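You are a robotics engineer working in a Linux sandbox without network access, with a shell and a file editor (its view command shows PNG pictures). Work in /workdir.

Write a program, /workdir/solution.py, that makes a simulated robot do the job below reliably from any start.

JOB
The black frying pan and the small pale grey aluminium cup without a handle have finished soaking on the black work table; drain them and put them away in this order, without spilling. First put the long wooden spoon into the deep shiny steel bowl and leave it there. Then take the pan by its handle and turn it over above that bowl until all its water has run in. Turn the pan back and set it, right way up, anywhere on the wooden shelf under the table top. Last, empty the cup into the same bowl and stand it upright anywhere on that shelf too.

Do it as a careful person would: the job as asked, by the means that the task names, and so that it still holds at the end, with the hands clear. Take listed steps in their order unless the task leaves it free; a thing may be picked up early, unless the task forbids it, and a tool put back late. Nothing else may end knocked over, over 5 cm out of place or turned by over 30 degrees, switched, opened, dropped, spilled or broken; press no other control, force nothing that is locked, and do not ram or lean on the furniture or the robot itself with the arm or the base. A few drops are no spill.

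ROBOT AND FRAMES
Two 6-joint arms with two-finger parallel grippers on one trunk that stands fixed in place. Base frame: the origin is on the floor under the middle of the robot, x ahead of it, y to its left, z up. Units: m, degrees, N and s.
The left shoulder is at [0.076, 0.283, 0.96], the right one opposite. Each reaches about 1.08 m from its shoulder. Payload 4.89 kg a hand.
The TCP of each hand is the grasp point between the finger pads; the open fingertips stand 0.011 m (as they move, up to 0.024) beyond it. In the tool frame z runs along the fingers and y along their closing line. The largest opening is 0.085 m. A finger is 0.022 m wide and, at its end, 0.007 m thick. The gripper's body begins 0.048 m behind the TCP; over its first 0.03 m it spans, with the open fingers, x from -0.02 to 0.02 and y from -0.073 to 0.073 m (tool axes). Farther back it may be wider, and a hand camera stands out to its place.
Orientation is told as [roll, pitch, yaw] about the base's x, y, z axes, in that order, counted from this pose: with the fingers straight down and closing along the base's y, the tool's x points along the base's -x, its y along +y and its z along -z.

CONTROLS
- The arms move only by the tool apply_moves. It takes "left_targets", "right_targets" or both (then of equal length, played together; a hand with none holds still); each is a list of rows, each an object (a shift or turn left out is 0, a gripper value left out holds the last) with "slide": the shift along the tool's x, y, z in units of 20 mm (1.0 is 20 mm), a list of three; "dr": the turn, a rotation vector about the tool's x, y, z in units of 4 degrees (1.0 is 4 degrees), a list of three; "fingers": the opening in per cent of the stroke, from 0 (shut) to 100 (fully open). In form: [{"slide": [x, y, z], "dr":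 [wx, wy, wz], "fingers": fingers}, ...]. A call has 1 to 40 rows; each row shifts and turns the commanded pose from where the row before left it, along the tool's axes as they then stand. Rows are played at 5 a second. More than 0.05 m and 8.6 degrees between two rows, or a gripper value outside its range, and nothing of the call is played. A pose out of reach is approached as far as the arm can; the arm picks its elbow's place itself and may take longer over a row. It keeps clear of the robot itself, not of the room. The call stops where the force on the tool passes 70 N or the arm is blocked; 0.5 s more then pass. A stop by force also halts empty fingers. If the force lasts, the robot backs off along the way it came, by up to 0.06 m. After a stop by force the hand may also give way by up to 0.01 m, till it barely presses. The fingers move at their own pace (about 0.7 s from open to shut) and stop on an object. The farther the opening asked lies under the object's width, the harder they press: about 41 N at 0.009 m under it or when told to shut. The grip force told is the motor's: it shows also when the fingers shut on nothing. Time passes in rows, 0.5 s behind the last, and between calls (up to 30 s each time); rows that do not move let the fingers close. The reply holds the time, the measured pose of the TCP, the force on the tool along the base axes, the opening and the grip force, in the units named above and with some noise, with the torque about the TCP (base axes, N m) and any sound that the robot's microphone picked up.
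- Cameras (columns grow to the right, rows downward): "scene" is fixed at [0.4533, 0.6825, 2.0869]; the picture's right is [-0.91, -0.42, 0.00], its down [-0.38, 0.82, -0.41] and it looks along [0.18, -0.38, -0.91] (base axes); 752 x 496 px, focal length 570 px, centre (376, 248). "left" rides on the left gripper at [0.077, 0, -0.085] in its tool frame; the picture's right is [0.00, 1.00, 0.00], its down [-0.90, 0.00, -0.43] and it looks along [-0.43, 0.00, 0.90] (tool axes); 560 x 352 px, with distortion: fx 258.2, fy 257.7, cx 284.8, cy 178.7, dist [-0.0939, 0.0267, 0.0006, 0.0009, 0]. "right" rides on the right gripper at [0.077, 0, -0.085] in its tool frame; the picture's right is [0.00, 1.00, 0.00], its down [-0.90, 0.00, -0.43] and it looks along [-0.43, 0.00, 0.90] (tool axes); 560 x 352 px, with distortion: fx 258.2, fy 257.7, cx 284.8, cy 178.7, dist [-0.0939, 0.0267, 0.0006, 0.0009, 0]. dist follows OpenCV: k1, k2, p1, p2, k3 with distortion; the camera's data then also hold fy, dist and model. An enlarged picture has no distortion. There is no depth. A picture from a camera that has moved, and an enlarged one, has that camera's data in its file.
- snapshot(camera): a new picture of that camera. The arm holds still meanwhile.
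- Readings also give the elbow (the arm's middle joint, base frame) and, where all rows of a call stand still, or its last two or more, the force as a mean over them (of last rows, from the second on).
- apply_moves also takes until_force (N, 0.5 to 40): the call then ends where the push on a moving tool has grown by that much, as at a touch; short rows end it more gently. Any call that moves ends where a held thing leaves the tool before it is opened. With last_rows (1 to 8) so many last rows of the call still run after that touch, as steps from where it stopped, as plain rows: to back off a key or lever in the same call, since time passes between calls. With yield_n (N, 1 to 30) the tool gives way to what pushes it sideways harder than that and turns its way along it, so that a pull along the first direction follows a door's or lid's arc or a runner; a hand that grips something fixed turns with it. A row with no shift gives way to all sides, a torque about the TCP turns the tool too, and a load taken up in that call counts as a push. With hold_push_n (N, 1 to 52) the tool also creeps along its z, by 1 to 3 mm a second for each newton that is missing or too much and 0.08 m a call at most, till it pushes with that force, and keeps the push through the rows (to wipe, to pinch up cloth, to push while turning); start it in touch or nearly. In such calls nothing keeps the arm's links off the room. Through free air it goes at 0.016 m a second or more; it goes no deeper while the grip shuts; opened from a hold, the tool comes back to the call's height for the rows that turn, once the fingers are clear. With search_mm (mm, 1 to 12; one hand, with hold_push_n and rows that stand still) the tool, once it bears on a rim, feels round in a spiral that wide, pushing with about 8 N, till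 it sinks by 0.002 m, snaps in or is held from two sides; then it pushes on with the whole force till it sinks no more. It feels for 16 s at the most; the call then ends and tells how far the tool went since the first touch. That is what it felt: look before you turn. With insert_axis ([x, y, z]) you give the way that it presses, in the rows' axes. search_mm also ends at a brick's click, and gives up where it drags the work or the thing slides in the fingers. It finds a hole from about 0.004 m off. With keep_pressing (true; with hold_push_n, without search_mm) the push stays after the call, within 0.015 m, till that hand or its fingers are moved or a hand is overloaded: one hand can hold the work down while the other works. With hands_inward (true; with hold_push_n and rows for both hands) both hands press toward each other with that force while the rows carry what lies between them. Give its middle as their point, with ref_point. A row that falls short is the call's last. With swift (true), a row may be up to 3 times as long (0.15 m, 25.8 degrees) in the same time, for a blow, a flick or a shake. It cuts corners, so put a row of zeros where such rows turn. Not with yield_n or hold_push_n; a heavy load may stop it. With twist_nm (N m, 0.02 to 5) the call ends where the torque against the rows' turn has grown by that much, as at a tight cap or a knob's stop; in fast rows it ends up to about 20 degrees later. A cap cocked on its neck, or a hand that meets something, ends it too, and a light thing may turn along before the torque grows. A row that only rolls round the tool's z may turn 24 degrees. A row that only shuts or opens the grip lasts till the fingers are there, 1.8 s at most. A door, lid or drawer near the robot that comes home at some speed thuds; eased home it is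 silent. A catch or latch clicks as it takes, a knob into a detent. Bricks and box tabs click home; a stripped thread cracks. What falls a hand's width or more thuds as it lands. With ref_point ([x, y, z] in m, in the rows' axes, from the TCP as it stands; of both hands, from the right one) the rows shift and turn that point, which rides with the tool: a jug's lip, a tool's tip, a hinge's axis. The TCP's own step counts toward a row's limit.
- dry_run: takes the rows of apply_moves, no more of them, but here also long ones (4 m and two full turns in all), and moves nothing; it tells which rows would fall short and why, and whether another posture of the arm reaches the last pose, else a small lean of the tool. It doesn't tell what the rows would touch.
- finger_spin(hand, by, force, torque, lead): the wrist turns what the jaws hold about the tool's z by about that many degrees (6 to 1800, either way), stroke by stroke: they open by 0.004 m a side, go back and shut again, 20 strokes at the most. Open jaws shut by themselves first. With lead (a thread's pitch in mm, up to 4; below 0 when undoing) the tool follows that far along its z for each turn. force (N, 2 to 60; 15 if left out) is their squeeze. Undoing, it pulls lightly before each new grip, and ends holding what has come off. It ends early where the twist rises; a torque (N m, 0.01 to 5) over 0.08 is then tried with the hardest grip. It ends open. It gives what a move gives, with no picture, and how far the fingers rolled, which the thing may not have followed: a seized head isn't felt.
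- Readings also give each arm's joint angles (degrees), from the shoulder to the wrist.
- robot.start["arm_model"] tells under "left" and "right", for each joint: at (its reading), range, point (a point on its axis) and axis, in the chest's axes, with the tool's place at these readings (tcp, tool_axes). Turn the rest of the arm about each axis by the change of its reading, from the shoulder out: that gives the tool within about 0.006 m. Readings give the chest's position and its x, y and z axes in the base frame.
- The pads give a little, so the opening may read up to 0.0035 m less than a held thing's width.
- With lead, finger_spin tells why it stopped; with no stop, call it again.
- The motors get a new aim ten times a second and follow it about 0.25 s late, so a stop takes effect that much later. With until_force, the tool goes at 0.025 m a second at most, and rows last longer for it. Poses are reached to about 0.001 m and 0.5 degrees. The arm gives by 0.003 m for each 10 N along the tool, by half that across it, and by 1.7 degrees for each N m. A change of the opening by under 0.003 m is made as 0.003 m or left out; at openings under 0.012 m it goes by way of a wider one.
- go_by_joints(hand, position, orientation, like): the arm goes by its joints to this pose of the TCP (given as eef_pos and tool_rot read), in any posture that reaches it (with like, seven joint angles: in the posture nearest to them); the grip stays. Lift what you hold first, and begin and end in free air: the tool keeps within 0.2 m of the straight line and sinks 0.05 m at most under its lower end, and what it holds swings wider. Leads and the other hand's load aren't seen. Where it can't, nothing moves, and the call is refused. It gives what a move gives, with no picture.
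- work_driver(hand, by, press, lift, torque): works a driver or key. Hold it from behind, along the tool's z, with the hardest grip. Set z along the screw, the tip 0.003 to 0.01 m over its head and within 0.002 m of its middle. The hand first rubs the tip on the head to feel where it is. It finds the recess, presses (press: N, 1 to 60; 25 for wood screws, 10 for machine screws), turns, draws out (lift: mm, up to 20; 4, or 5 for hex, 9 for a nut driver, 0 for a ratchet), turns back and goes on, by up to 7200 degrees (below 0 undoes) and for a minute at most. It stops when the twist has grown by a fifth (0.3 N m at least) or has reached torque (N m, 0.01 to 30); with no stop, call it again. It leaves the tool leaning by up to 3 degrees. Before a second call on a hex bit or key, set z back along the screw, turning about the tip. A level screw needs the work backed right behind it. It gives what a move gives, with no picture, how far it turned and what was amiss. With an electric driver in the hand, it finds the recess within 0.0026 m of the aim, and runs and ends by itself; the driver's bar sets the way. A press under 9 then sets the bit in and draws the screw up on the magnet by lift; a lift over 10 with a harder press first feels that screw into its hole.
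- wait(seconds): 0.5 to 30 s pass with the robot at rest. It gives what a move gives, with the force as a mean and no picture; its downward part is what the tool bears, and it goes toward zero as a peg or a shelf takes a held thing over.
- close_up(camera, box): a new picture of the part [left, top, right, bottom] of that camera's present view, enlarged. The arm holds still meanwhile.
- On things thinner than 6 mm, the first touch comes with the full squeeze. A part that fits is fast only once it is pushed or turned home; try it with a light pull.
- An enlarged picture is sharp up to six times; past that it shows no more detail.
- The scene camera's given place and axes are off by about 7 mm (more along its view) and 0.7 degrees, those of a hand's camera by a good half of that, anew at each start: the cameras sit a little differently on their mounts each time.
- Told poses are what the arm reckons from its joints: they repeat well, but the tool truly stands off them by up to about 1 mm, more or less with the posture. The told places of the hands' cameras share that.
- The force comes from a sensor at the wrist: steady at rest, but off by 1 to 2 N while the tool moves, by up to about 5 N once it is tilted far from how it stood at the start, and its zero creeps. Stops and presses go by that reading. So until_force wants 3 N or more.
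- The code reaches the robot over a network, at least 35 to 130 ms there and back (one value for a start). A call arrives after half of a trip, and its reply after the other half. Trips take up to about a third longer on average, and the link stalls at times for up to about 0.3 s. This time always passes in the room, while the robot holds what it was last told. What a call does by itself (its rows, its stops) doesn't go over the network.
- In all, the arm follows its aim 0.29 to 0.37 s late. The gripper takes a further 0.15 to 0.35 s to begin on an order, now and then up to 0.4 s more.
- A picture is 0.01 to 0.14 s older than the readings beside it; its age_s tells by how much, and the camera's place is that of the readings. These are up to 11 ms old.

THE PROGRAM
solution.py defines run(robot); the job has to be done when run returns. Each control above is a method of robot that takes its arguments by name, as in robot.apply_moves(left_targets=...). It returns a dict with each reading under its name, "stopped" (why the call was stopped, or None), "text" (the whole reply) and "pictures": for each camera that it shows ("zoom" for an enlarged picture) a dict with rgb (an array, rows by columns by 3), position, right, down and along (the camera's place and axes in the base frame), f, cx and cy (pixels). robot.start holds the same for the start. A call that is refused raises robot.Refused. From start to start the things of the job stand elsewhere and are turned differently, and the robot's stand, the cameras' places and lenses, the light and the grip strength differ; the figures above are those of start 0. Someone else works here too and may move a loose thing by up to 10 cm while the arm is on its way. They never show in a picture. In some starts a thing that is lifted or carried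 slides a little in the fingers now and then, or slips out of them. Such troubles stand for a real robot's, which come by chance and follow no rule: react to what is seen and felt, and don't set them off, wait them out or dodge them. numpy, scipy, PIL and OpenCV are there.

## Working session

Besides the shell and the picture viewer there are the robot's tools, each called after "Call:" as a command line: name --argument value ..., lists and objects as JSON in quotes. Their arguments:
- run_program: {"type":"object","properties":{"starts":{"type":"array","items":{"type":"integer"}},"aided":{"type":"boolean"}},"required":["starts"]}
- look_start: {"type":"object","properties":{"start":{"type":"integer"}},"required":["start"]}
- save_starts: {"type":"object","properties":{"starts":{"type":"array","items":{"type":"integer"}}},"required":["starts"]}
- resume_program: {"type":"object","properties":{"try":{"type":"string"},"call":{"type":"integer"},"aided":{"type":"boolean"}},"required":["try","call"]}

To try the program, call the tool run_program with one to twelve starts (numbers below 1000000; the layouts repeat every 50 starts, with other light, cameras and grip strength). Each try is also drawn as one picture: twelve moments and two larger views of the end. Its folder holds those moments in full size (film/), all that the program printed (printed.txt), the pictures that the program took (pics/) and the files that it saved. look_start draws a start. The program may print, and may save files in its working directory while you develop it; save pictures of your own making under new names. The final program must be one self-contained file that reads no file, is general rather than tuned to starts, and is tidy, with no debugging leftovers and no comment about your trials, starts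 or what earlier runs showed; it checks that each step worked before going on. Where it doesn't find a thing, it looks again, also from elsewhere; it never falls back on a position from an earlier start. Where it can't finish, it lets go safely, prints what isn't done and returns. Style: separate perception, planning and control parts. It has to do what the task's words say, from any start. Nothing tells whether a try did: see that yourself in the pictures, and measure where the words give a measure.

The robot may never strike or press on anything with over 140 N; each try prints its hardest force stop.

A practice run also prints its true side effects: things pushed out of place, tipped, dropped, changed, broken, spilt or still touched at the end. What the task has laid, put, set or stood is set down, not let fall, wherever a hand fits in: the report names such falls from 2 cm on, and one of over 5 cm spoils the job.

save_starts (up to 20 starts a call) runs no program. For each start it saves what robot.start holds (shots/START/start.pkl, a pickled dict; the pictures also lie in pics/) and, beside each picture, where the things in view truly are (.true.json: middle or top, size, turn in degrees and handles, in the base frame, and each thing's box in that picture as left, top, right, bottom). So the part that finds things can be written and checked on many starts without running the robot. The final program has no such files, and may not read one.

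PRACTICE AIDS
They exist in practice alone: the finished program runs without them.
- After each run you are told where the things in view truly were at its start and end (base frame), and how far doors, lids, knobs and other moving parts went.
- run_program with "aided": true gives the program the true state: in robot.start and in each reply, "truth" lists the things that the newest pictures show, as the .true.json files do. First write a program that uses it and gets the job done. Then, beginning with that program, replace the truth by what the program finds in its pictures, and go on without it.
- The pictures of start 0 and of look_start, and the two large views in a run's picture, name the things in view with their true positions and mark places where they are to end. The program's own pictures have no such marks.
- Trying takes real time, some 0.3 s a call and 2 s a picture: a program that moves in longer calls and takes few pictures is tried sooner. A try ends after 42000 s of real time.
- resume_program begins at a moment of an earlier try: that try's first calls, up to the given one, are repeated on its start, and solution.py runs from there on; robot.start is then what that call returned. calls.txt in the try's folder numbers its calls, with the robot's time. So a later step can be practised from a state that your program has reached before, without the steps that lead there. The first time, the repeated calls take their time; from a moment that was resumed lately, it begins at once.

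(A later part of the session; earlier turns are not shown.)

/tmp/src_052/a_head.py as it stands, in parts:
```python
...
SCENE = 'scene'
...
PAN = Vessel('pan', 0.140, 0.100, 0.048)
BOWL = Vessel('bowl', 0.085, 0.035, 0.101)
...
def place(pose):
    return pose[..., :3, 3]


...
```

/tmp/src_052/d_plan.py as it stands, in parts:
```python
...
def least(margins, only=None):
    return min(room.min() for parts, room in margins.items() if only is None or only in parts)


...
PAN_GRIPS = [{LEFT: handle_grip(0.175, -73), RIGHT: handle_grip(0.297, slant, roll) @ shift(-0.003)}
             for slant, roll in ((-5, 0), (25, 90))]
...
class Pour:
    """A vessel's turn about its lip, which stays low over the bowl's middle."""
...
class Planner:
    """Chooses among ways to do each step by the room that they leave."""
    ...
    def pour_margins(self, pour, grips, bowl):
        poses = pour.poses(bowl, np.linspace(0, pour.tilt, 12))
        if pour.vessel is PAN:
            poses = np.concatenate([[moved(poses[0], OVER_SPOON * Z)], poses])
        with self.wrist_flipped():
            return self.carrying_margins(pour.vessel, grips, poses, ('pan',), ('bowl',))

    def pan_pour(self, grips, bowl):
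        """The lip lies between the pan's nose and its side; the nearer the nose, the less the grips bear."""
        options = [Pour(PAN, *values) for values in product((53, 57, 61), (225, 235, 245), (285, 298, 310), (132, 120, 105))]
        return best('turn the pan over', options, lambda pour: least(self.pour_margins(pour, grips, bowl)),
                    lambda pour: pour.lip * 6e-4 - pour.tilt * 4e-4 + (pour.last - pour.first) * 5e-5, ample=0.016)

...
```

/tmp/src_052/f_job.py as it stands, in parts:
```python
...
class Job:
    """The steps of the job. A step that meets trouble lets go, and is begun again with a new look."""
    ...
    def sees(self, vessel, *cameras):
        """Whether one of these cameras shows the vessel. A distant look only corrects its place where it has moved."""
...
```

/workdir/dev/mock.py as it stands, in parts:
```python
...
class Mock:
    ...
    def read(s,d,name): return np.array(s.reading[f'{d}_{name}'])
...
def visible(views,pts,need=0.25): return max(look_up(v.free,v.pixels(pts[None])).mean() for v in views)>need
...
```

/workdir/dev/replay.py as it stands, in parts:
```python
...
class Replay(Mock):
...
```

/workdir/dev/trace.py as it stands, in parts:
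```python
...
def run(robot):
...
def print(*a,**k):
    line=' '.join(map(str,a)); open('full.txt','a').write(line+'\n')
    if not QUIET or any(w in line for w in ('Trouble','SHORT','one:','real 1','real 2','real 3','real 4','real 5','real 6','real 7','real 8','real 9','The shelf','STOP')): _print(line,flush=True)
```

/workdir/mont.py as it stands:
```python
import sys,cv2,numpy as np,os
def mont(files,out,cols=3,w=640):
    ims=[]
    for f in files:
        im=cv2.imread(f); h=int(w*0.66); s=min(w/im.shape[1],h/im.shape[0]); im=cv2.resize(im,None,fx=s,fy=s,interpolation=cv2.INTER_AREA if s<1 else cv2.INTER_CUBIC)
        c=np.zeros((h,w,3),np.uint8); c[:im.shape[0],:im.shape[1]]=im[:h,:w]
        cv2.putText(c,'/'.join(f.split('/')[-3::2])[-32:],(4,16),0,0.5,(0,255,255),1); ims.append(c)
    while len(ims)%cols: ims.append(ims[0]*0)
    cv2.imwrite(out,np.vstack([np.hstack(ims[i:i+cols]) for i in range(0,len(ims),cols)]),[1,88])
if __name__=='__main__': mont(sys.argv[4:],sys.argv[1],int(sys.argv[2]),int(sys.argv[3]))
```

View /workdir/runs/052_start45/film.png

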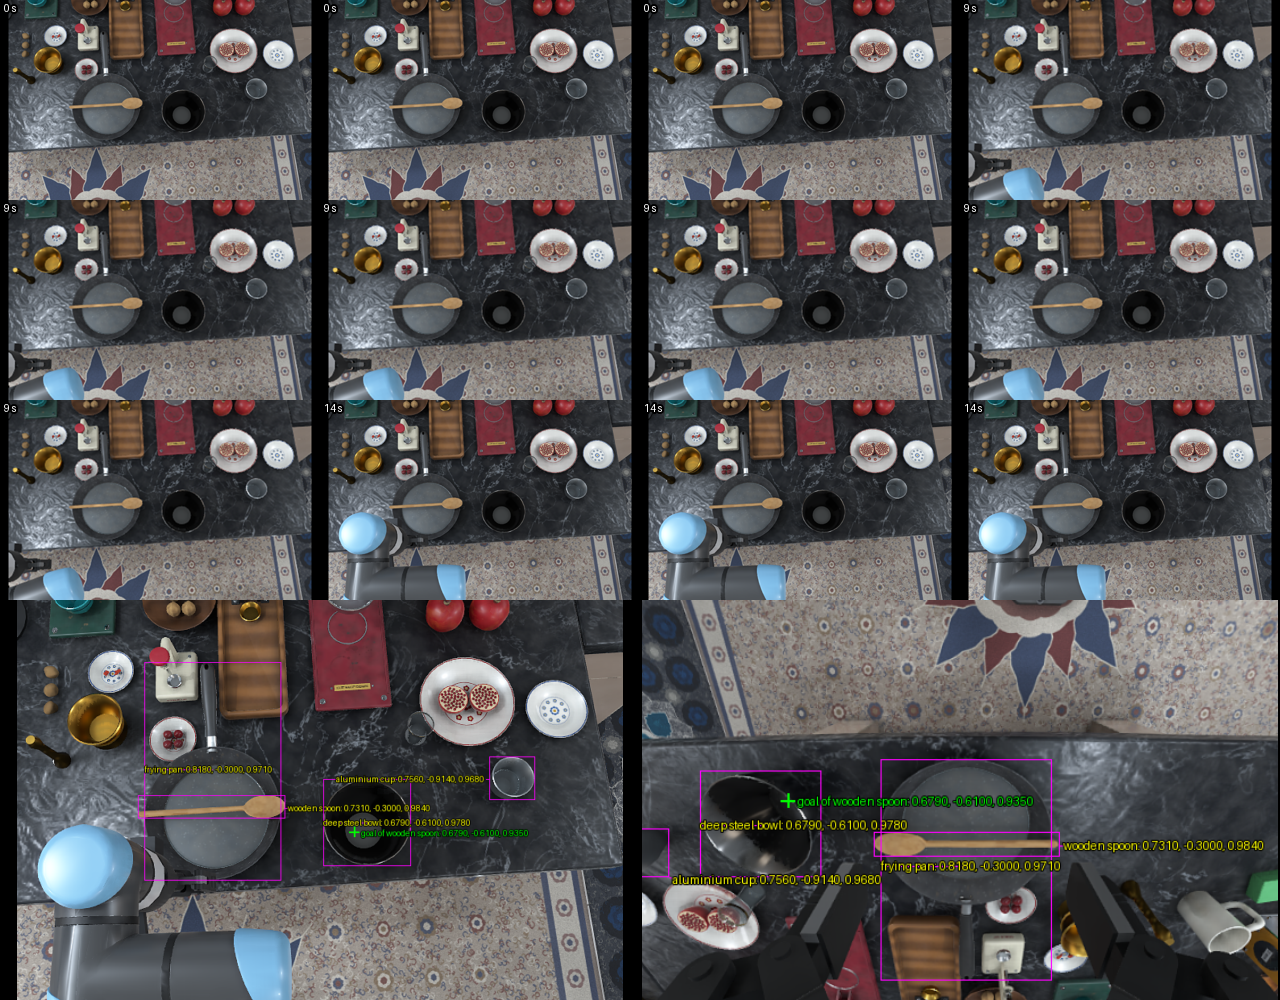

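View /workdir/runs/052_start40/film.png

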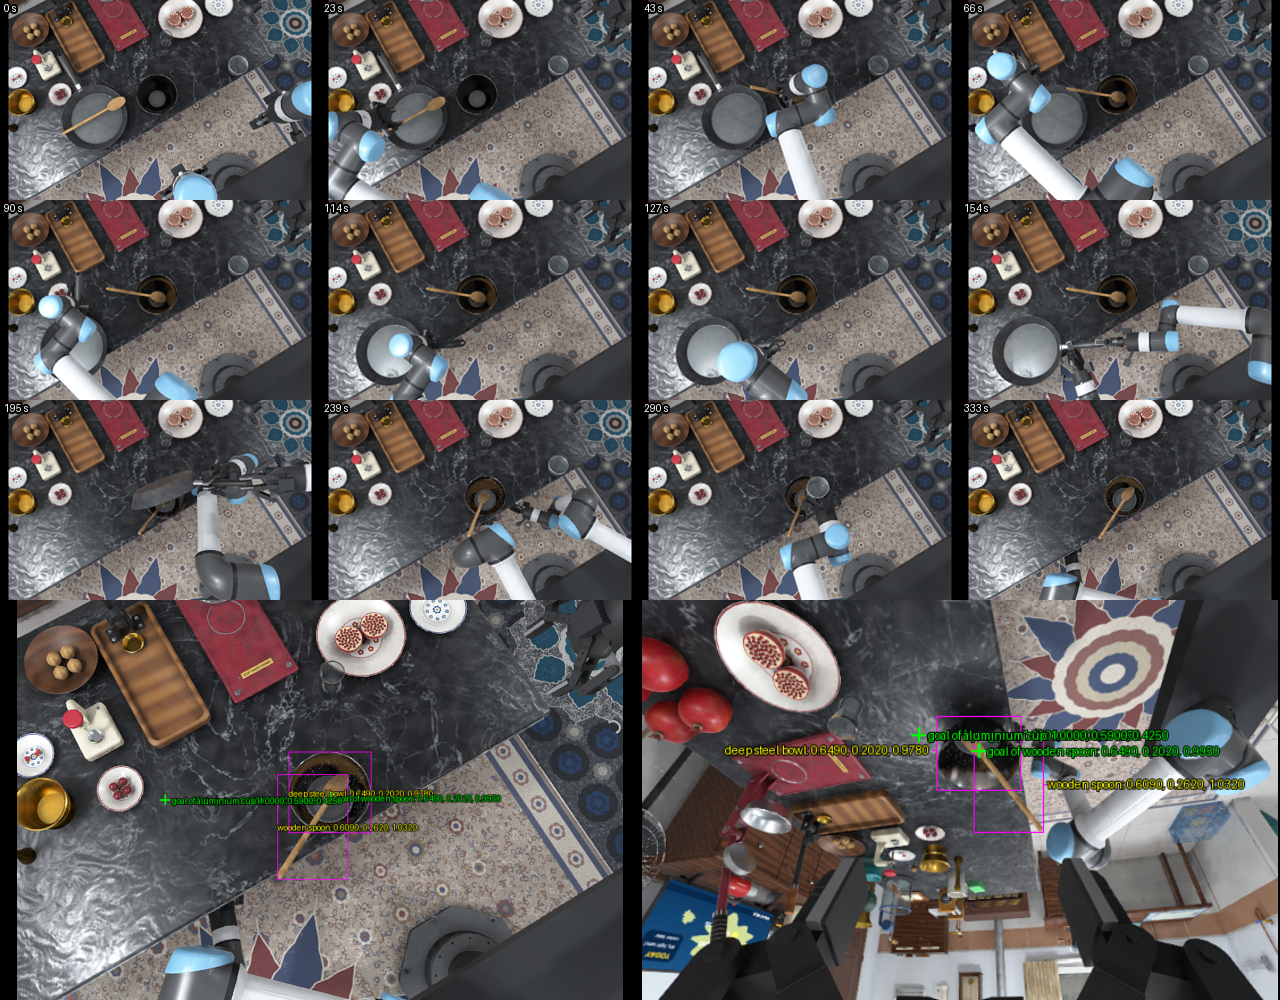

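```bash
cd /workdir && cut -c1-110 runs/052_start40/calls.txt | sed -n 20,100p; cat dev/mock.py
```

```text
20 36.8 s snapshot
21 39.8 s apply_moves
22 42.9 s apply_moves
23 43.0 s snapshot
24 44.5 s apply_moves
25 47.4 s apply_moves
26 47.7 s snapshot
27 47.8 s snapshot
28 49.0 s snapshot
29 51.5 s apply_moves
30 51.6 s snapshot
31 51.8 s snapshot
32 52.0 s snapshot
33 52.1 s close_up
34 60.6 s apply_moves
35 65.7 s apply_moves
36 65.8 s snapshot
37 68.8 s apply_moves
38 72.1 s apply_moves
39 73.6 s apply_moves
40 82.1 s apply_moves
41 90.0 s apply_moves
42 97.9 s apply_moves
43 105.8 s apply_moves
44 113.7 s apply_moves
45 115.1 s apply_moves
46 118.0 s apply_moves
47 120.3 s apply_moves
48 120.3 s snapshot
49 120.5 s snapshot
50 120.7 s snapshot
51 120.8 s close_up
52 126.7 s apply_moves
53 130.1 s go_by_joints
54 135.3 s apply_moves
55 141.0 s apply_moves
56 141.0 s close_up
57 145.6 s apply_moves
58 146.9 s apply_moves
59 148.3 s apply_moves
60 150.0 s apply_moves
61 154.1 s apply_moves
62 157.2 s apply_moves
63 157.2 s close_up
64 165.2 s apply_moves
65 172.5 s apply_moves
66 172.5 s close_up
67 177.2 s apply_moves
68 177.3 s close_up
69 177.5 s dry_run
70 186.2 s apply_moves
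71 194.9 s apply_moves
72 197.6 s apply_moves
73 199.7 s wait
74 206.1 s apply_moves
75 212.6 s apply_moves
76 214.5 s apply_moves
77 226.4 s apply_moves
78 232.8 s apply_moves
79 239.3 s apply_moves
80 242.5 s apply_moves
81 244.4 s apply_moves
82 246.3 s apply_moves
83 248.8 s apply_moves
84 251.3 s apply_moves
85 255.3 s apply_moves
86 255.3 s snapshot
87 262.3 s apply_moves
88 262.4 s snapshot
89 262.5 s close_up
90 269.3 s apply_moves
91 269.3 s snapshot
92 272.1 s apply_moves
93 272.2 s snapshot
94 276.3 s apply_moves
95 278.2 s apply_moves
96 280.6 s apply_moves
97 280.7 s snapshot
98 290.3 s apply_moves
99 290.4 s snapshot
100 290.6 s snapshot
"""Kinematic stand-in for the robot: tests planning and recovery logic offline. usage: mock.py mode k..."""
import pickle,time,json,glob,sys,io,contextlib,traceback
for f in ('a_head','b_perception','c_model','d_plan','e_control','f_job'): exec(compile(open(f'/workdir/src/{f}.py').read(),f,'exec'))
np.set_printoptions(suppress=True,precision=3,linewidth=220)
def layout(k):
    T={}
    for f in glob.glob(f'/workdir/shots/{k}/pics/*.true.json'):
        for t in json.load(open(f))['things']: T[t['name'].split()[-1]]=t
    return T
class Refused(Exception): pass
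class Mock:
    Refused=Refused
    def __init__(s,seed,mode):
        s.rng=rng=np.random.default_rng(seed); k=seed%40; s.mode=mode
        s.start=pickle.load(open(f'/workdir/shots/{k}/start.pkl','rb')); T=layout(k)
        s.off=off=round((T.get('pan') or T['spoon'])['centre'][1]-0.5,1)
        b,c=np.array(T['bowl']['centre'][:2]),np.array(T['cup']['centre'][:2])
        if 'o' in mode: s.off=off=rng.choice([-0.2,-0.1,0.1,0.2,0.3])
        if 'r' in mode:
            while 1:
                b=np.array([rng.uniform(0.64,0.82),off+rng.uniform(0.11,0.25)]); c=np.array([rng.uniform(0.61,0.81),off+rng.uniform(-0.19,0.24)])
                if np.linalg.norm(b-c)>0.145 and np.linalg.norm(b-(0.73,0.5+off))>0.25: break
        s.P={PAN:shift(0.73,0.5+off,0.976),BOWL:shift(*b,1.029),CUP:shift(*c,1.008),SPOON:shift(0.731,0.35+off,0.985)@turn(Z,90)}
        s.desc=f'off{off} b{b-(0,off)} c{c-(0,off)}'
        s.reading=s.start; s.H={d:Control.pose(s,d) for d in BOTH}; s.arms={d:ArmModel(s.start,d) for d in BOTH}
        s.o={d:STROKE for d in BOTH}; s.grip={}; s.t=0; s.n=0; s.log=[]; s.worst={}; s.poured=[]; s.inbowl=False; s.cpu=time.process_time()
        s.move=s.slip=None
        if 'm' in mode: s.move=[[BOWL,BOWL,CUP,PAN,SPOON][rng.integers(5)],rng.uniform(0.15,0.35),rng.integers(3),False]
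        if 's' in mode: s.slip=([SPOON,CUP,PAN][rng.integers(3)],rng.uniform(0.01,0.05))
        if s.slip and s.slip[0] is SPOON: s.slip=(SPOON,rng.uniform(0.01,0.25))
    def read(s,d,name): return np.array(s.reading[f'{d}_{name}'])
    def say(s,*a): s.log.append(f'#{s.n} '+' '.join(map(str,a)))
    def dry_run(s,**kw): return {'text':'every row is in reach'}
    def reply(s,stopped=None,text=''):
        s.n+=1; r={'stopped':stopped,'t':s.t,'text':text}; th=s.thing()
        for d in BOTH:
            up=th is PAN and (place(s.P[PAN])[2]>0.98 or 0.4755<place(s.P[PAN])[2]<0.9)
            r.update({f'{d}_eef_pos':place(s.H[d]).copy(),f'{d}_tool_rot':Rotation.from_matrix((s.H[d]@FINGERS_DOWN)[:3,:3]).as_euler('xyz',degrees=True),
              f'{d}_opening':s.o[d],f'{d}_grasp_force':40 if d in s.grip or s.o[d]==0 else 0,f'{d}_wrist_force':[0,0,-5*up],f'{d}_joint angles':np.insert(s.arms[d].joints(s.H[d][None])[0],2,0)})
        return r
    def thing(s): return next((g[0] for g in s.grip.values()),None)
    def room(s):
        R=Room(s.arms,s.H); R.obstacles['table']=box([0.57,-2,0.888],[2,2,0.928]); R.add_shelf(s.shelf())
        R.obstacles['glass']=drum(np.array([0.88,0.06+s.off,1.01]),0.03)
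        for v in (PAN,BOWL,CUP): R.add_vessel(v,s.P[v])
        R.add_spoon(s.P[SPOON]); return R
    def shelf(s): return Shelf(0.72,0.11+s.off,1.08+s.off,[((0.84,0.65+s.off),(2,1.06+s.off))])
    def centre(s,th): return place(s.P[th]@shift(0.15 if th is SPOON else 0))
    def disturb(s):
        if not s.move: return
        th,dist,count,near=s.move
        pts=[place(h) for h in s.H.values()]+([s.centre(s.thing())] if s.thing() not in(None,th) else [])
        now=min(np.linalg.norm(p-s.centre(th)) for p in pts)<dist+(0.1 if th is PAN else 0)
        s.move[3]=now
        if not now or near or s.thing() is th or s.centre(th)[2]<0.9 or (th is SPOON and s.inbowl): return
        s.move[2]-=1
        if count>(2 if th is BOWL else 1 if th is PAN else 0)*0 and th in(BOWL,PAN): return
        for _ in range(200):
            a=s.rng.uniform(0,6.28); d=s.rng.uniform(0.04,0.1)*np.array([np.cos(a),np.sin(a),0]); c=s.centre(th)+d
            if th is SPOON:
                if np.linalg.norm(d)>0.06: continue
            elif not(0.57+th.foot_radius+0.01<c[0]<0.89-th.radius*0.8) or any(np.linalg.norm((c-s.centre(v))[:2])<v.radius+th.radius+0.01 for v in(PAN,BOWL,CUP) if v is not th and s.centre(v)[2]>0.9): continue
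            s.P[th]=moved(s.P[th],d)
            if (th is BOWL and s.inbowl) or (th is PAN and not s.inbowl and s.thing() is None): s.P[SPOON]=moved(s.P[SPOON],d)
            s.say('MOVED',getattr(th,'name','spoon'),d,'dist',round(dist,2)); break
        s.move=None
    def drop(s,th):
        p=s.P[th]
        if th is SPOON:
            tip=place(p)-place(s.P[BOWL]); s.inbowl=np.hypot(*tip[:2])<0.06 and tip[2]<-0.05
            if s.inbowl: s.P[th]=spoon_in_bowl(s.P[BOWL],heading(p),41.5)
            else:
                c=s.centre(th); s.P[th]=shift(*c[:2],0.985 if np.linalg.norm((c-s.centre(PAN))[:2])<0.1 else 0.936)@turn(Z,heading(p))@shift(-0.15)
        else:
            q=standing(th,p); s.P[th]=q
            if abs(place(p)[2]-place(q)[2])>0.01: s.say('fell',th.name,round(place(p)[2]-place(q)[2],3))
    def fingers(s,d,o):
        if o>0:
            th=s.grip.pop(d,(None,))[0]; s.o[d]=o
            if th is not None and not s.grip: s.drop(th)
            return
        s.o[d]=0.0
        for th in (SPOON,PAN,CUP):
            q=inverse(s.P[th])@s.H[d]; x,y,z=place(q); w=None
            if th is SPOON and 0.09<x<0.29 and np.hypot(y,z)<0.024: w=0.011
            if th is PAN and 0.16<x<0.32 and np.linalg.norm(place(q)-handle_point(x))<0.016: w=0.024 if x>0.25 else 0.024 if q[2,2]<-0.7 else 0.0195
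            if th is CUP and -0.06<z<0: w=0.076 if np.hypot(x,y)<0.015 else 0.002 if abs(np.hypot(x,y)-0.04)<0.012 else None
            if w: s.o[d]=w; s.grip[d]=(th,q)
    def apply_moves(s,until_force=None,**kw):
        rows={k.split('_')[0]:v for k,v in kw.items()}; n=len(next(iter(rows.values()))); assert 0<n<=40 and all(len(r)==n for r in rows.values())
        s.t+=0.5
        for r in sum(rows.values(),[]):
            if np.linalg.norm(r.get('slide',0))*0.02>0.05 or np.linalg.norm(r.get('dr',0))*4>8.6: s.say('REFUSED'); raise Refused('row too long')
        for i in range(n):
            s.t+=0.2
            for d in rows:
                r=rows[d][i]
                if 'fingers' in r and i==0: s.fingers(d,r['fingers']/100*STROKE)
                new=s.H[d]@shift(*np.array(r.get('slide',[0,0,0]))*0.02)@spin(np.radians(np.array(r.get('dr',[0,0,0]))*4))
                J=s.arms[d].joints(np.array([s.H[d],new])); L=s.arms[d].limits
                if difference(s.arms[d].tool_poses(J)[1],new)[0]>0.003 or np.any(J[1]<L[:,0]) or np.any(J[1]>L[:,1]) or np.abs(J[1]-J[0]).max()>35:
                    s.say('UNREACHABLE',d,place(new),J.round(0).tolist()); return s.reply(None,'out of reach')
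                s.H[d]=new
            th=s.thing(); load=None; name=getattr(th,'name','spoon')
            if th is not None:
                d=next(iter(s.grip)); s.P[th]=s.H[d]@inverse(s.grip[d][1]); p=s.P[th]
                load=carry_points(p[None],np.outer(np.linspace(0,0.3,8),X) if th is SPOON else outline(th))
                if th is not SPOON and p[2,2]<np.cos(np.radians(25)) and th not in s.poured:
                    rim=carry_points(p,ring(th.radius,0,180)); miss=np.linalg.norm((rim[rim[:,2].argmin()]-place(s.P[BOWL]))[:2]); s.poured.append(th)
                    if miss>0.035: s.say('SPILT',name,round(miss,3))
                if s.slip and th is s.slip[0] and s.centre(th)[2]-(0.985 if th is SPOON else 0.928+th.height)>s.slip[1]:
                    s.say('SLIP',name); s.slip=None
                    for d in s.grip: s.o[d]=0.0
                    s.grip={}; s.drop(th); return s.reply('the held thing left the tool')
                floor=0.936 if th is SPOON else 0.928 if place(p)[2]>0.9 else 0.425
                if th is SPOON and not np.linalg.norm((place(p)-place(s.P[BOWL]))[:2])<0.07 and abs(p[2,0])<0.2: floor=0.985
                if until_force and load[0,:,2].min()<floor+0.001: return s.reply('force')
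            if 'slide' in next(iter(rows.values()))[i]:
                M=s.room().margins({d:s.H[d][None] for d in rows},load,(name,) if th else (),('table','shelf')+(('bowl',) if th is not PAN or s.P[PAN][2,2]<0.99 else ())+(('pan',) if th is SPOON else ()))
                for key,v in M.items():
                    if key[1] in('joints',): continue
                    near={'pan':PAN,'cup':CUP,'spoon':SPOON}.get(key[1])
                    if key[0]!='load' and near and abs(s.o[key[0]])>0.02 and min(np.linalg.norm(place(s.H[key[0]])-q) for q in carry_points(s.P[near],np.array([[0.18,0,0],[0.3,0,0.03]] if near is PAN else [[0.135,0,0]] if near is SPOON else [[0,0,-0.02]])))<(0.085 if near is CUP else 0.05): continue
                    if key==(LEFT,'pan') and (th is SPOON or not s.inbowl) or key==(LEFT,'bowl') and (th is SPOON or s.inbowl and np.linalg.norm(place(s.H[LEFT])-s.centre(SPOON))<0.08): continue
                    if v[0]<s.worst.get(key,(0.004,))[0]: s.worst[key]=(round(float(v[0]),3),s.n)
            s.disturb()
        return s.reply()
    def go_by_joints(s,hand,position,orientation,like):
        p=shift(*position); p[:3,:3]=Rotation.from_euler('xyz',orientation,degrees=True).as_matrix(); s.H[hand]=p@FINGERS_DOWN; s.arms[hand].flipped=like[5]<0; s.t+=12; return s.reply()
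    def wait(s,seconds): s.t+=seconds; return s.reply()
    def snapshot(s,camera):
        c=s.H[camera]@CAMERA; s.n+=1; return {'pictures':{camera:{**s.start['pictures'][camera],'position':place(c),'right':c[:3,0],'down':c[:3,1],'along':c[:3,2]}}}
    def close_up(s,camera,box): s.n+=1; return {'pictures':{'zoom':s.start['pictures'][SCENE]}}
def visible(views,pts,need=0.25): return max(look_up(v.free,v.pixels(pts[None])).mean() for v in views)>need
def noise(k): return shift(*M.rng.normal(0,k,2),0)
def find_vessel(views,v,guess,places,reach=0.125):
    p=M.P[v]
    if np.all(np.abs(place(p)-place(guess))<np.r_[np.ones(2)*reach+0.01,0.012]) and visible(views,carry_points(p,ring(v.radius))): return noise(0.001)@(p if v is PAN else shift(*place(p)))
def spoon_seen(views): return visible(views,carry_points(M.P[SPOON],np.outer(np.linspace(0,0.3,20),X)))
def find_lying_spoon(views,middle,reach,pan): return M.P[SPOON] if not M.inbowl and spoon_seen(views) and np.all(np.abs(M.centre(SPOON)[:2]-middle[:2])<reach) else None
def fit_spoon(views,g): return M.P[SPOON] if spoon_seen(views) and difference(g[0],M.P[SPOON])[0]<0.025 else None
def find_spoon_in_bowl(views,bowl,pan): return M.P[SPOON] if M.inbowl and spoon_seen(views) and difference(bowl,M.P[BOWL])[0]<0.02 else None
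def cup_grip_now(view,tool,grip): return grip
mount_error=lambda v:np.eye(4); aim_error=lambda v,p:np.eye(4); find_table_edge=lambda v:0.57+M.rng.uniform(-0.002,0.008); find_shelf=lambda v,e:M.shelf()
_best=best
def best(what,options,margin,*a,**k):
    options=list(options)
    try: return _best(what,options,margin,*a,**k)
    except Trouble:
        o=max(options,key=margin); seen=[]; orig=Room.margins
        def m(s,*a,**k): r=orig(s,*a,**k); seen.append(r); return r
        Room.margins=m; v=margin(o); Room.margins=orig
        w=min(seen,key=least); key=min(w,key=lambda q:w[q].min()); M.say(f'noroom {what} {v:.3f}','/'.join(key),f'{w[key].min():.3f}@{w[key].argmin()}/{len(w[key])}'); raise
_ch=Planner.choose_pan_grips
def _c(s,p): _ch(s,p); M.G=[g is s.pan_grips for g in PAN_GRIPS].index(True); M.log[:]=[l for l in M.log if 'noroom' not in l or M.G==1]
Planner.choose_pan_grips=_c
def go(arg):
    global M
    M=Mock(*arg); out=io.StringIO(); t=time.process_time()
    class O:
        def write(s,x):
            if x.strip() and not x.startswith('Done'): M.say(x.strip()[:70])
    try:
        with contextlib.redirect_stdout(O()): run(M)
    except Exception: M.say(traceback.format_exc()[-900:])
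    ok=M.inbowl and M.poured==[PAN,CUP] and all(place(M.P[v])[2]<0.6 for v in(PAN,CUP)) and not any('SPILT' in l or 'Not done' in l for l in M.log)
    log=[l for i,l in enumerate(M.log) if l.split(' ',1)[1] not in [x.split(' ',1)[1] for x in M.log[:i]]]
    return ok,bool(log or M.worst),f"{arg[0]} G{getattr(M,'G',None)} {'ok' if ok else 'FAIL'} {M.desc} t{M.t:.0f} cpu{time.process_time()-t:.0f} {' '.join('/'.join(k)+str(v) for k,v in M.worst.items())} "+' | '.join(log[:9])
if __name__=='__main__':
    from multiprocessing import Pool
    mode=sys.argv[1]; ks=sum([list(range(*map(int,a.split('-')))) if '-' in a else [int(a)] for a in sys.argv[2:]],[]); good=0
    with Pool(2) as p:
        for ok,note,text in p.imap(go,[(k,mode) for k in ks]):
            good+=ok
            if not ok or 'v' in mode or (note and 'q' not in mode): print(text,flush=True)
    print(good,'of',len(ks))
```

```bash
cd /workdir && P=runs/052_start40; python3 mont.py v/a.jpg 3 520 $P/pics/074_zoom.png $P/pics/083_zoom.png $P/pics/087_zoom.png $P/pics/090_zoom.png $P/film/08_195s.png $P/pics/116_zoom.png
```

```text
(no output)
```

View /workdir/v/a.jpg

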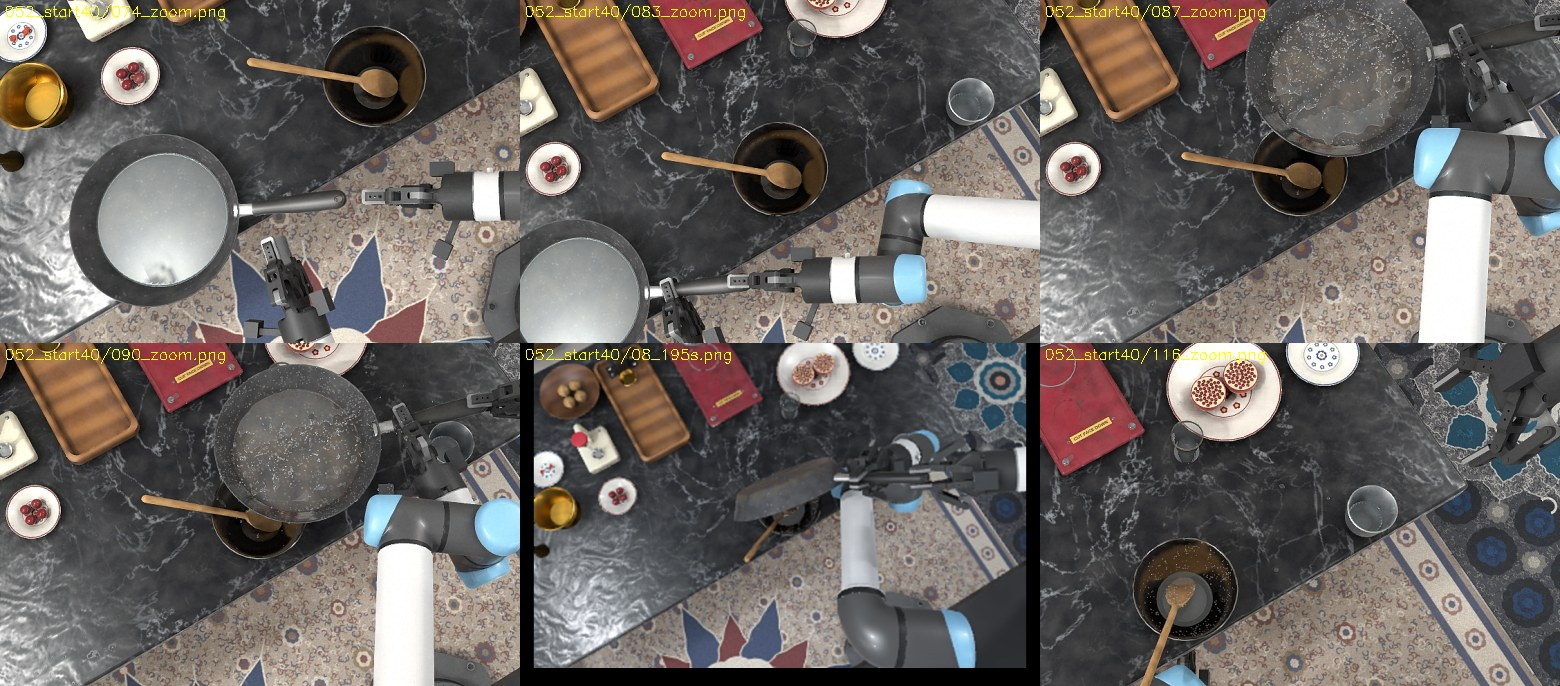

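```bash
cd /workdir && cat > dev/pourplan.py <<'EOF'
import sys; a=sys.argv[1:]; __name__='x'
exec(open('/workdir/dev/mock.py').read().split('def visible(views')[0])
exec('from PIL import Image'+open('/workdir/dev/replay.py').read().split('from PIL import Image')[1].split('def pairs')[0])
_d=Job.drain_pan; _sp=Planner.spoon_place
def sp(s,*k):
    r=_sp(s,*k); print('  planned spoon',r[1],'G',[g is s.pan_grips for g in PAN_GRIPS]); return r
Planner.spoon_place=sp
def d(s,level_up):
    s.sees(BOWL,SCENE); P=s.planner; b=s.places[BOWL]
    print('  bowl',place(b),'spoon',round(s.spoon_heading))
    options=[Pour(PAN,*v) for v in product((53,57,61),(225,235,245),(285,298,310),(132,120,105))]
    try: o=P.pan_pour(s.grips,b)
    except Trouble: o=max(options,key=lambda o:least(P.pour_margins(o,s.grips,b))); print('  NO ROOM')
    print('  ',o.lip,o.first,o.last,o.tilt,{'/'.join(k):(int(v.min()*1000),int(v.argmin())) for k,v in P.pour_margins(o,s.grips,b).items() if v.min()<0.03})
    raise Stop
Job.drain_pan=d
for r_ in a:
    print(r_); M=Replay(r_)
    try: run(M)
    except Stop: pass
EOF
export OMP_NUM_THREADS=1 OPENBLAS_NUM_THREADS=1
(python3 dev/pourplan.py runs/052_start4{0,1,2,4,9} > /tmp/p1.txt 2>&1 & python3 dev/pourplan.py runs/052_start4{3,6,7,8} > /tmp/p2.txt 2>&1; wait); cat /tmp/p1.txt /tmp/p2.txt; cat dev/trace.py dev/base.py | head -80
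```

```text
runs/052_start40
  planned spoon 60.0 G [True, False]
  bowl [0.672 0.229 1.029] spoon 61
   57 245 298 132 {'left/itself': (12, 12), 'left/cup': (26, 12), 'right/joints': (23, 0), 'load/spoon': (25, 8)}
runs/052_start41
  planned spoon 50.0 G [True, False]
  bowl [0.77  0.239 1.029] spoon 48
   53 245 285 120 {'left/itself': (14, 10), 'right/joints': (28, 0), 'load/spoon': (24, 8)}
runs/052_start42
  planned spoon 60.0 G [True, False]
  bowl [0.684 0.183 1.029] spoon 60
   57 235 298 132 {'left/itself': (16, 7), 'load/spoon': (24, 8)}
runs/052_start44
  planned spoon 60.0 G [True, False]
  bowl [0.772 0.2   1.029] spoon 60
   57 245 298 132 {'left/itself': (16, 7), 'right/joints': (22, 0), 'load/spoon': (25, 7)}
runs/052_start49
  planned spoon 60.0 G [True, False]
  bowl [0.73  0.224 1.029] spoon 65
   57 245 298 132 {'left/itself': (16, 7), 'left/cup': (27, 12), 'right/joints': (25, 0), 'load/spoon': (25, 8)}
runs/052_start43
  planned spoon 60.0 G [True, False]
  bowl [0.693 0.221 1.029] spoon 59
   57 245 298 132 {'left/itself': (15, 7), 'right/joints': (23, 1), 'load/spoon': (24, 7)}
runs/052_start46
  planned spoon 40.0 G [True, False]
  bowl [0.847 0.226 1.029] spoon 45
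   53 235 285 132 {'left/itself': (10, 12), 'left/cup': (11, 12), 'load/spoon': (25, 7), 'load/low things': (27, 4), 'load/tall things': (14, 3)}
runs/052_start47
  planned spoon 50.0 G [True, False]
  bowl [0.682 0.199 1.029] spoon 51
   57 235 298 132 {'left/itself': (16, 7), 'load/spoon': (23, 7)}
runs/052_start48
  planned spoon 60.0 G [True, False]
  bowl [0.719 0.195 1.029] spoon 67
   57 245 298 132 {'left/itself': (15, 7), 'right/joints': (19, 0), 'load/spoon': (25, 8)}

# ---- dev: trace of the job against the truth (appended only in development builds)
STOP_AT=None; GUARD=False
_run=run; W=None
def dcorner(p,true):
    c=corner(p,heading(true))-corner(true,heading(true)); return f'{(c[:3]*1000).round(0).astype(int).tolist()} h{c[3]:.1f} p{c[4]:.1f} r{c[5]:.1f}'
def _wrap(name,show):
    f=globals()[name]
    def g(*a,**k):
        t=time.process_time(); r=f(*a,**k); print(f'   t={W.t:.0f} #{W.n}',name,show(r,*a),f'cpu{time.process_time()-t:.1f}',flush=True); return r
    globals()[name]=g
def _cam(v): return 'scene' if not isinstance(v,HandView) else 'hand'
def _tv(r,views,V,guess,*a):
    t=W.truth.get(V.name); e=''
    if r is not None and t: e=dcorner(r,true_pose(t))
    return f"{V.name} {[_cam(v) for v in views]} d{np.linalg.norm(views[0].eye-place(guess)):.2f} fit{find_vessel.fit:.2f} {'NONE' if r is None else place(r)} {e}"
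_wrap('find_vessel',_tv)
_wrap('fit_spoon',lambda r,*a:f"fit{getattr(fit_spoon,'fit',0):.2f} "+('NONE' if r is None else dcorner(r,true_pose(W.truth['spoon'])) if 'spoon' in W.truth else str(corner(r))))
_wrap('cup_grip_now',lambda r,*a:f'{cup_grip_now.fit[0]:.2f} {(cup_grip_now.fit[1]*[1000,1000,1]).round(0)}')
_wrap('aim_error',lambda r,*a:f'{aim_error.fit[0]:.2f} {aim_error.fit[1]}')
_wrap('find_shelf',lambda r,*a:r and f'{r.front:.3f} {r.right:.3f} {r.left:.3f} {np.round(r.taken,2).tolist()}')
def _method(cls,name,show=None):
    f=getattr(cls,name)
    def g(s,*a,**k):
        if name==STOP_AT: print('STOP at',name,W.n,'real',round(time.time()-W.t0)); raise Woke()
        t=time.process_time(); r=f(s,*a,**k)
        if show: print(f'   t={W.t:.0f} #{W.n}',name,show(s,r,*a),flush=True)
        elif time.process_time()-t>2: print('   cpu',name,round(time.process_time()-t,1))
        return r
    setattr(cls,name,g)
def _state(s,r,*a):
    C=s.control; out=[f"{d[0]} F{r1(C.read(d,'wrist_force'))} o{C.read(d,'opening')*1000:.1f} g{C.read(d,'grasp_force'):.0f}" for d in C.loaded]
    n=getattr(s.load,'name','spoon')
    if 'truth' in W.start and C.loaded and LOOK:
        W.truth.pop(n,None); W.snapshot(camera=C.loaded[0]); t=W.truth.get(n)
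        if t and n!='spoon':
            ref=np.array([[0.088,0,-0.005],[0.247,0,0.016]]) if n=='pan' else np.array([[0,0,-0.04]])
            out.append(f"in hand {((carry_points(inverse(s.held()),np.array([t['centre'],*t.get('handles',[])]))-ref)*1000).round(0).astype(int).tolist()} tilt{t['tilt']} foot{t['foot_top_z'][0]}")
    return ' | '.join(out)
LOOK=True
JOB=None
_init=Job.__init__
def _ji(s,robot):
    global JOB; _init(s,robot); JOB=s
Job.__init__=_ji
_play=Control.play
def _pl(s,moves,*a,**k):
    r=_play(s,moves,*a,**k)
    for d in moves:
        e=difference(s.aims[d],s.pose(d))
        if e[0]>0.015 or e[1]>5:
            print('SHORT',d,np.round(e,3),[l for l in s.reading['text'].split('\n') if not l.startswith(('left_','right_','chest','t:'))]); P=JOB.planner
            i=np.argmin(np.abs(moves[d]-s.pose(d)).sum((1,2))); M=P.room.margins({d:moves[d]})
            print('  row',i,len(moves[d]),[s.read(x,'joint angles').tolist() for x in BOTH],P.arms[d].joints(moves[d])[i:i+3].round(0).tolist(),{k[1]:v[i:i+3].round(3).tolist() for k,v in M.items() if v[i:i+3].min()<0.1},flush=True)
    return r
Control.play=_pl
def run(robot):
    global W
    W=Watch(robot,GUARD)
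    for n in ('take','carry','pour'): _method(Job,n,_state)
    for n in ('survey_shelf','put_spoon_into_bowl','turn_pan','lift_pan','drain_pan','drain_and_shelve_pan','fetch_cup','lift_cup','drain_cup','set_cup_down','set_pan_down'): _method(Job,n,lambda s,r,*a:'done')
    for n in ('pan_pour','cup_pour'): _method(Planner,n,lambda s,r,*a:f'{r.lip} {r.first} {r.last} {r.tilt}')
    _method(Job,'within_reach',lambda s,r,*a:f'{r.lip} {r.first} {r.last} {r.tilt}')
    _method(Control,'wait',lambda s,r,*a:_state(JOB,r))
    _method(Planner,'choose_pan_grips',lambda s,r,*a:[g is s.pan_grips for g in PAN_GRIPS].index(True))
    for n in ('transit','route','spoon_place','pan_slide','shelf_spot'): _method(Planner,n)
    try: _run(W)
    except Woke: print('ENDED')
    print('real',round(time.time()-W.t0),'sim',round(W.t))
QUIET=False
_print=print
def print(*a,**k):
    line=' '.join(map(str,a)); open('full.txt','a').write(line+'\n')
    if not QUIET or any(w in line for w in ('Trouble','SHORT','one:','real 1','real 2','real 3','real 4','real 5','real 6','real 7','real 8','real 9','The shelf','STOP')): _print(line,flush=True)

import os, time, pickle, sys, json
from types import SimpleNamespace as NS
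np.set_printoptions(suppress=True, precision=3, linewidth=200)
class Woke(BaseException): pass
def r1(v): return np.round(v,1).tolist()
```

Call:
save_starts --starts '[40,41,42,43,44,45,46,47,48,49]'

```text
shots/40: start.pkl, pics/000_scene.true.json, pics/000_right.true.json, pics/000_left.true.json
shots/41: start.pkl, pics/000_scene.true.json, pics/000_right.true.json, pics/000_left.true.json
shots/42: start.pkl, pics/000_scene.true.json, pics/000_right.true.json, pics/000_left.true.json
shots/43: start.pkl, pics/000_scene.true.json, pics/000_right.true.json, pics/000_left.true.json
shots/44: start.pkl, pics/000_scene.true.json, pics/000_right.true.json, pics/000_left.true.json
shots/45: start.pkl, pics/000_scene.true.json, pics/000_right.true.json, pics/000_left.true.json
shots/46: start.pkl, pics/000_scene.true.json, pics/000_right.true.json, pics/000_left.true.json
shots/47: start.pkl, pics/000_scene.true.json, pics/000_right.true.json, pics/000_left.true.json
shots/48: start.pkl, pics/000_scene.true.json, pics/000_right.true.json, pics/000_left.true.json
shots/49: start.pkl, pics/000_scene.true.json, pics/000_right.true.json, pics/000_left.true.json
```

```bash
cd /workdir && P=runs/052_start43; ls $P/pics | grep png | tr '\n' ' '; sed -n '50,142p' $P/calls.txt | awk '{printf "%s:%s:%s ", $1,$2,substr($4,1,5)}'; python3 mont.py v/a.jpg 3 520 $(ls $P/pics/*zoom.png | sed -n '3,11p'); cat dev/base.py
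```

```text
000_left.png 000_right.png 000_scene.png 002_left.png 003_right.png 006_right.png 008_left.png 009_right.png 012_left.png 013_right.png 016_left.png 018_left.png 025_right.png 029_right.png 032_left.png 033_right.png 034_right.png 037_left.png 038_right.png 039_right.png 044_left.png 063_left.png 064_right.png 065_right.png 072_zoom.png 080_zoom.png 092_right.png 094_left.png 095_right.png 096_right.png 102_zoom.png 111_zoom.png 122_right.png 124_left.png 125_right.png 126_right.png 132_zoom.png 140_zoom.png 150_right.png 153_left.png 154_right.png 155_right.png 161_zoom.png 168_zoom.png 50:125.2:apply 51:128.5:go_by 52:133.5:apply 53:137.9:apply 54:138.0:close 55:142.5:apply 56:143.8:apply 57:145.0:apply 58:146.3:apply 59:150.3:apply 60:153.2:apply 61:153.3:close 62:156.6:apply 63:160.7:apply 64:161.8:apply 65:163.7:apply 66:166.2:apply 67:171.2:apply 68:174.5:go_by 69:179.2:apply 70:179.2:snaps 71:181.8:apply 72:181.9:snaps 73:182.1:snaps 74:182.3:snaps 75:186.5:apply 76:189.8:go_by 77:194.6:apply 78:199.0:apply 79:199.1:close 80:203.5:apply 81:204.8:apply 82:206.1:apply 83:207.5:apply 84:211.5:apply 85:214.4:apply 86:214.5:close 87:217.8:apply 88:221.9:apply 89:222.9:apply 90:225.2:apply 91:227.7:apply 92:232.4:apply 93:235.8:go_by 94:240.1:apply 95:240.2:snaps 96:242.7:apply 97:242.7:snaps 98:242.9:snaps 99:243.1:snaps 100:247.0:apply 101:250.3:go_by 102:255.1:apply 103:259.6:apply 104:259.6:close 105:264.1:apply 106:265.3:apply 107:266.6:apply 108:267.9:apply 109:271.9:apply 110:274.8:apply 111:274.9:close 112:278.3:apply 113:282.3:apply 114:283.4:apply 115:285.7:apply 116:288.2:apply 117:293.1:apply 118:296.4:go_by 119:301.1:apply 120:301.1:snaps 121:303.5:apply 122:303.6:snaps 123:303.9:snaps 124:304.1:snaps 125:308.3:apply 126:311.6:go_by 127:316.4:apply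 128:320.9:apply 129:321.0:close 130:325.5:apply 131:326.8:apply 132:328.2:apply 133:329.7:apply 134:333.7:apply 135:336.6:apply 136:336.7:close 137:340.2:apply 138:344.2:apply 139:345.4:apply 140:347.7:apply 141:350.2:apply 
import os, time, pickle, sys, json
from types import SimpleNamespace as NS
np.set_printoptions(suppress=True, precision=3, linewidth=200)
class Woke(BaseException): pass
def r1(v): return np.round(v,1).tolist()
class Watch:
    """Dev wrapper: logs calls, keeps the truth of each picture, and can abort when the water wakes."""
    def __init__(s, robot, guard=True):
        s.r=robot; s.start=dict(robot.start); s.Refused=robot.Refused; s.t=robot.start['t']; s.guard=guard; s.n=0; s.truth={}; s.verbose=False; s.awake=False; s.note(robot.start); s.t0=time.time()
        if 'arm_model' not in s.start: s.start['arm_model']=pickle.load(open('/workdir/shots/0/start.pkl','rb'))['arm_model']
    def note(s,rep):
        for t in rep.get('truth',[]): s.truth[t['name'].split()[-1]]=t
    def __getattr__(s,name):
        def call(**kw):
            t0=time.time(); rep=getattr(s.r,name)(**kw); real=time.time()-t0; s.n+=1; s.note(rep)
            if 'pictures' in rep and rep['pictures'] and 'truth' in rep:
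                open('truth.jsonl','a').write(json.dumps({'n':s.n,'cam':list(rep['pictures']),'truth':rep['truth']})+'\n')
            if 't' in rep and name not in('snapshot','close_up'):
                sim=rep['t']-s.t; s.t=rep['t']; s.last=rep
                slow=real>25+9*sim
                if s.verbose or rep.get('stopped') or (slow and not s.awake and s.n<85):
                    print(f'  #{s.n} {name[:5]} t={s.t:.1f} real={real:.0f}/{sim:.1f}',*[f"| {d[0]} F{r1(rep[d+'_wrist_force'])} T{np.round(rep[d+'_wrist_torque'],2).tolist()} o{rep[d+'_opening']*1000:.1f}" for d in (s.verbose or ('left',))],(rep.get('stopped') or '')[:70],flush=True)
                s.awake=slow
                if slow and s.guard: raise Woke()
            return rep
        return call
def start_number(): return int(os.getcwd().split('start')[-1].split('_')[0])
def true_pose(t):
    n=t['name'].split()[-1]; c=np.array(t['centre'])
    if n=='pan':
        h=np.array(t['handles'][0]); a=np.degrees(np.arctan2(h[1]-c[1],h[0]-c[0])); return shift(c[0],c[1],t['foot_top_z'][0]+0.048)@turn(Z,a)@shift(-0.088)
    if n=='spoon':
        h=np.array(t['handles'][0]); a=np.degrees(np.arctan2(h[1]-c[1],h[0]-c[0])); d=h-c
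        return shift(*c)@turn(Z,a)@turn(Y,-np.degrees(np.arctan2(d[2]+0.001,np.hypot(*d[:2]))))@shift(-0.1495,0,0.001)
    return shift(c[0],c[1],t['foot_top_z'][1])
def brief(t): return f"{t['name'].split()[-1]} c{t['centre']} yaw{t['yaw']} tilt{t['tilt']} z{t['foot_top_z']} h{t.get('handles')}"
```

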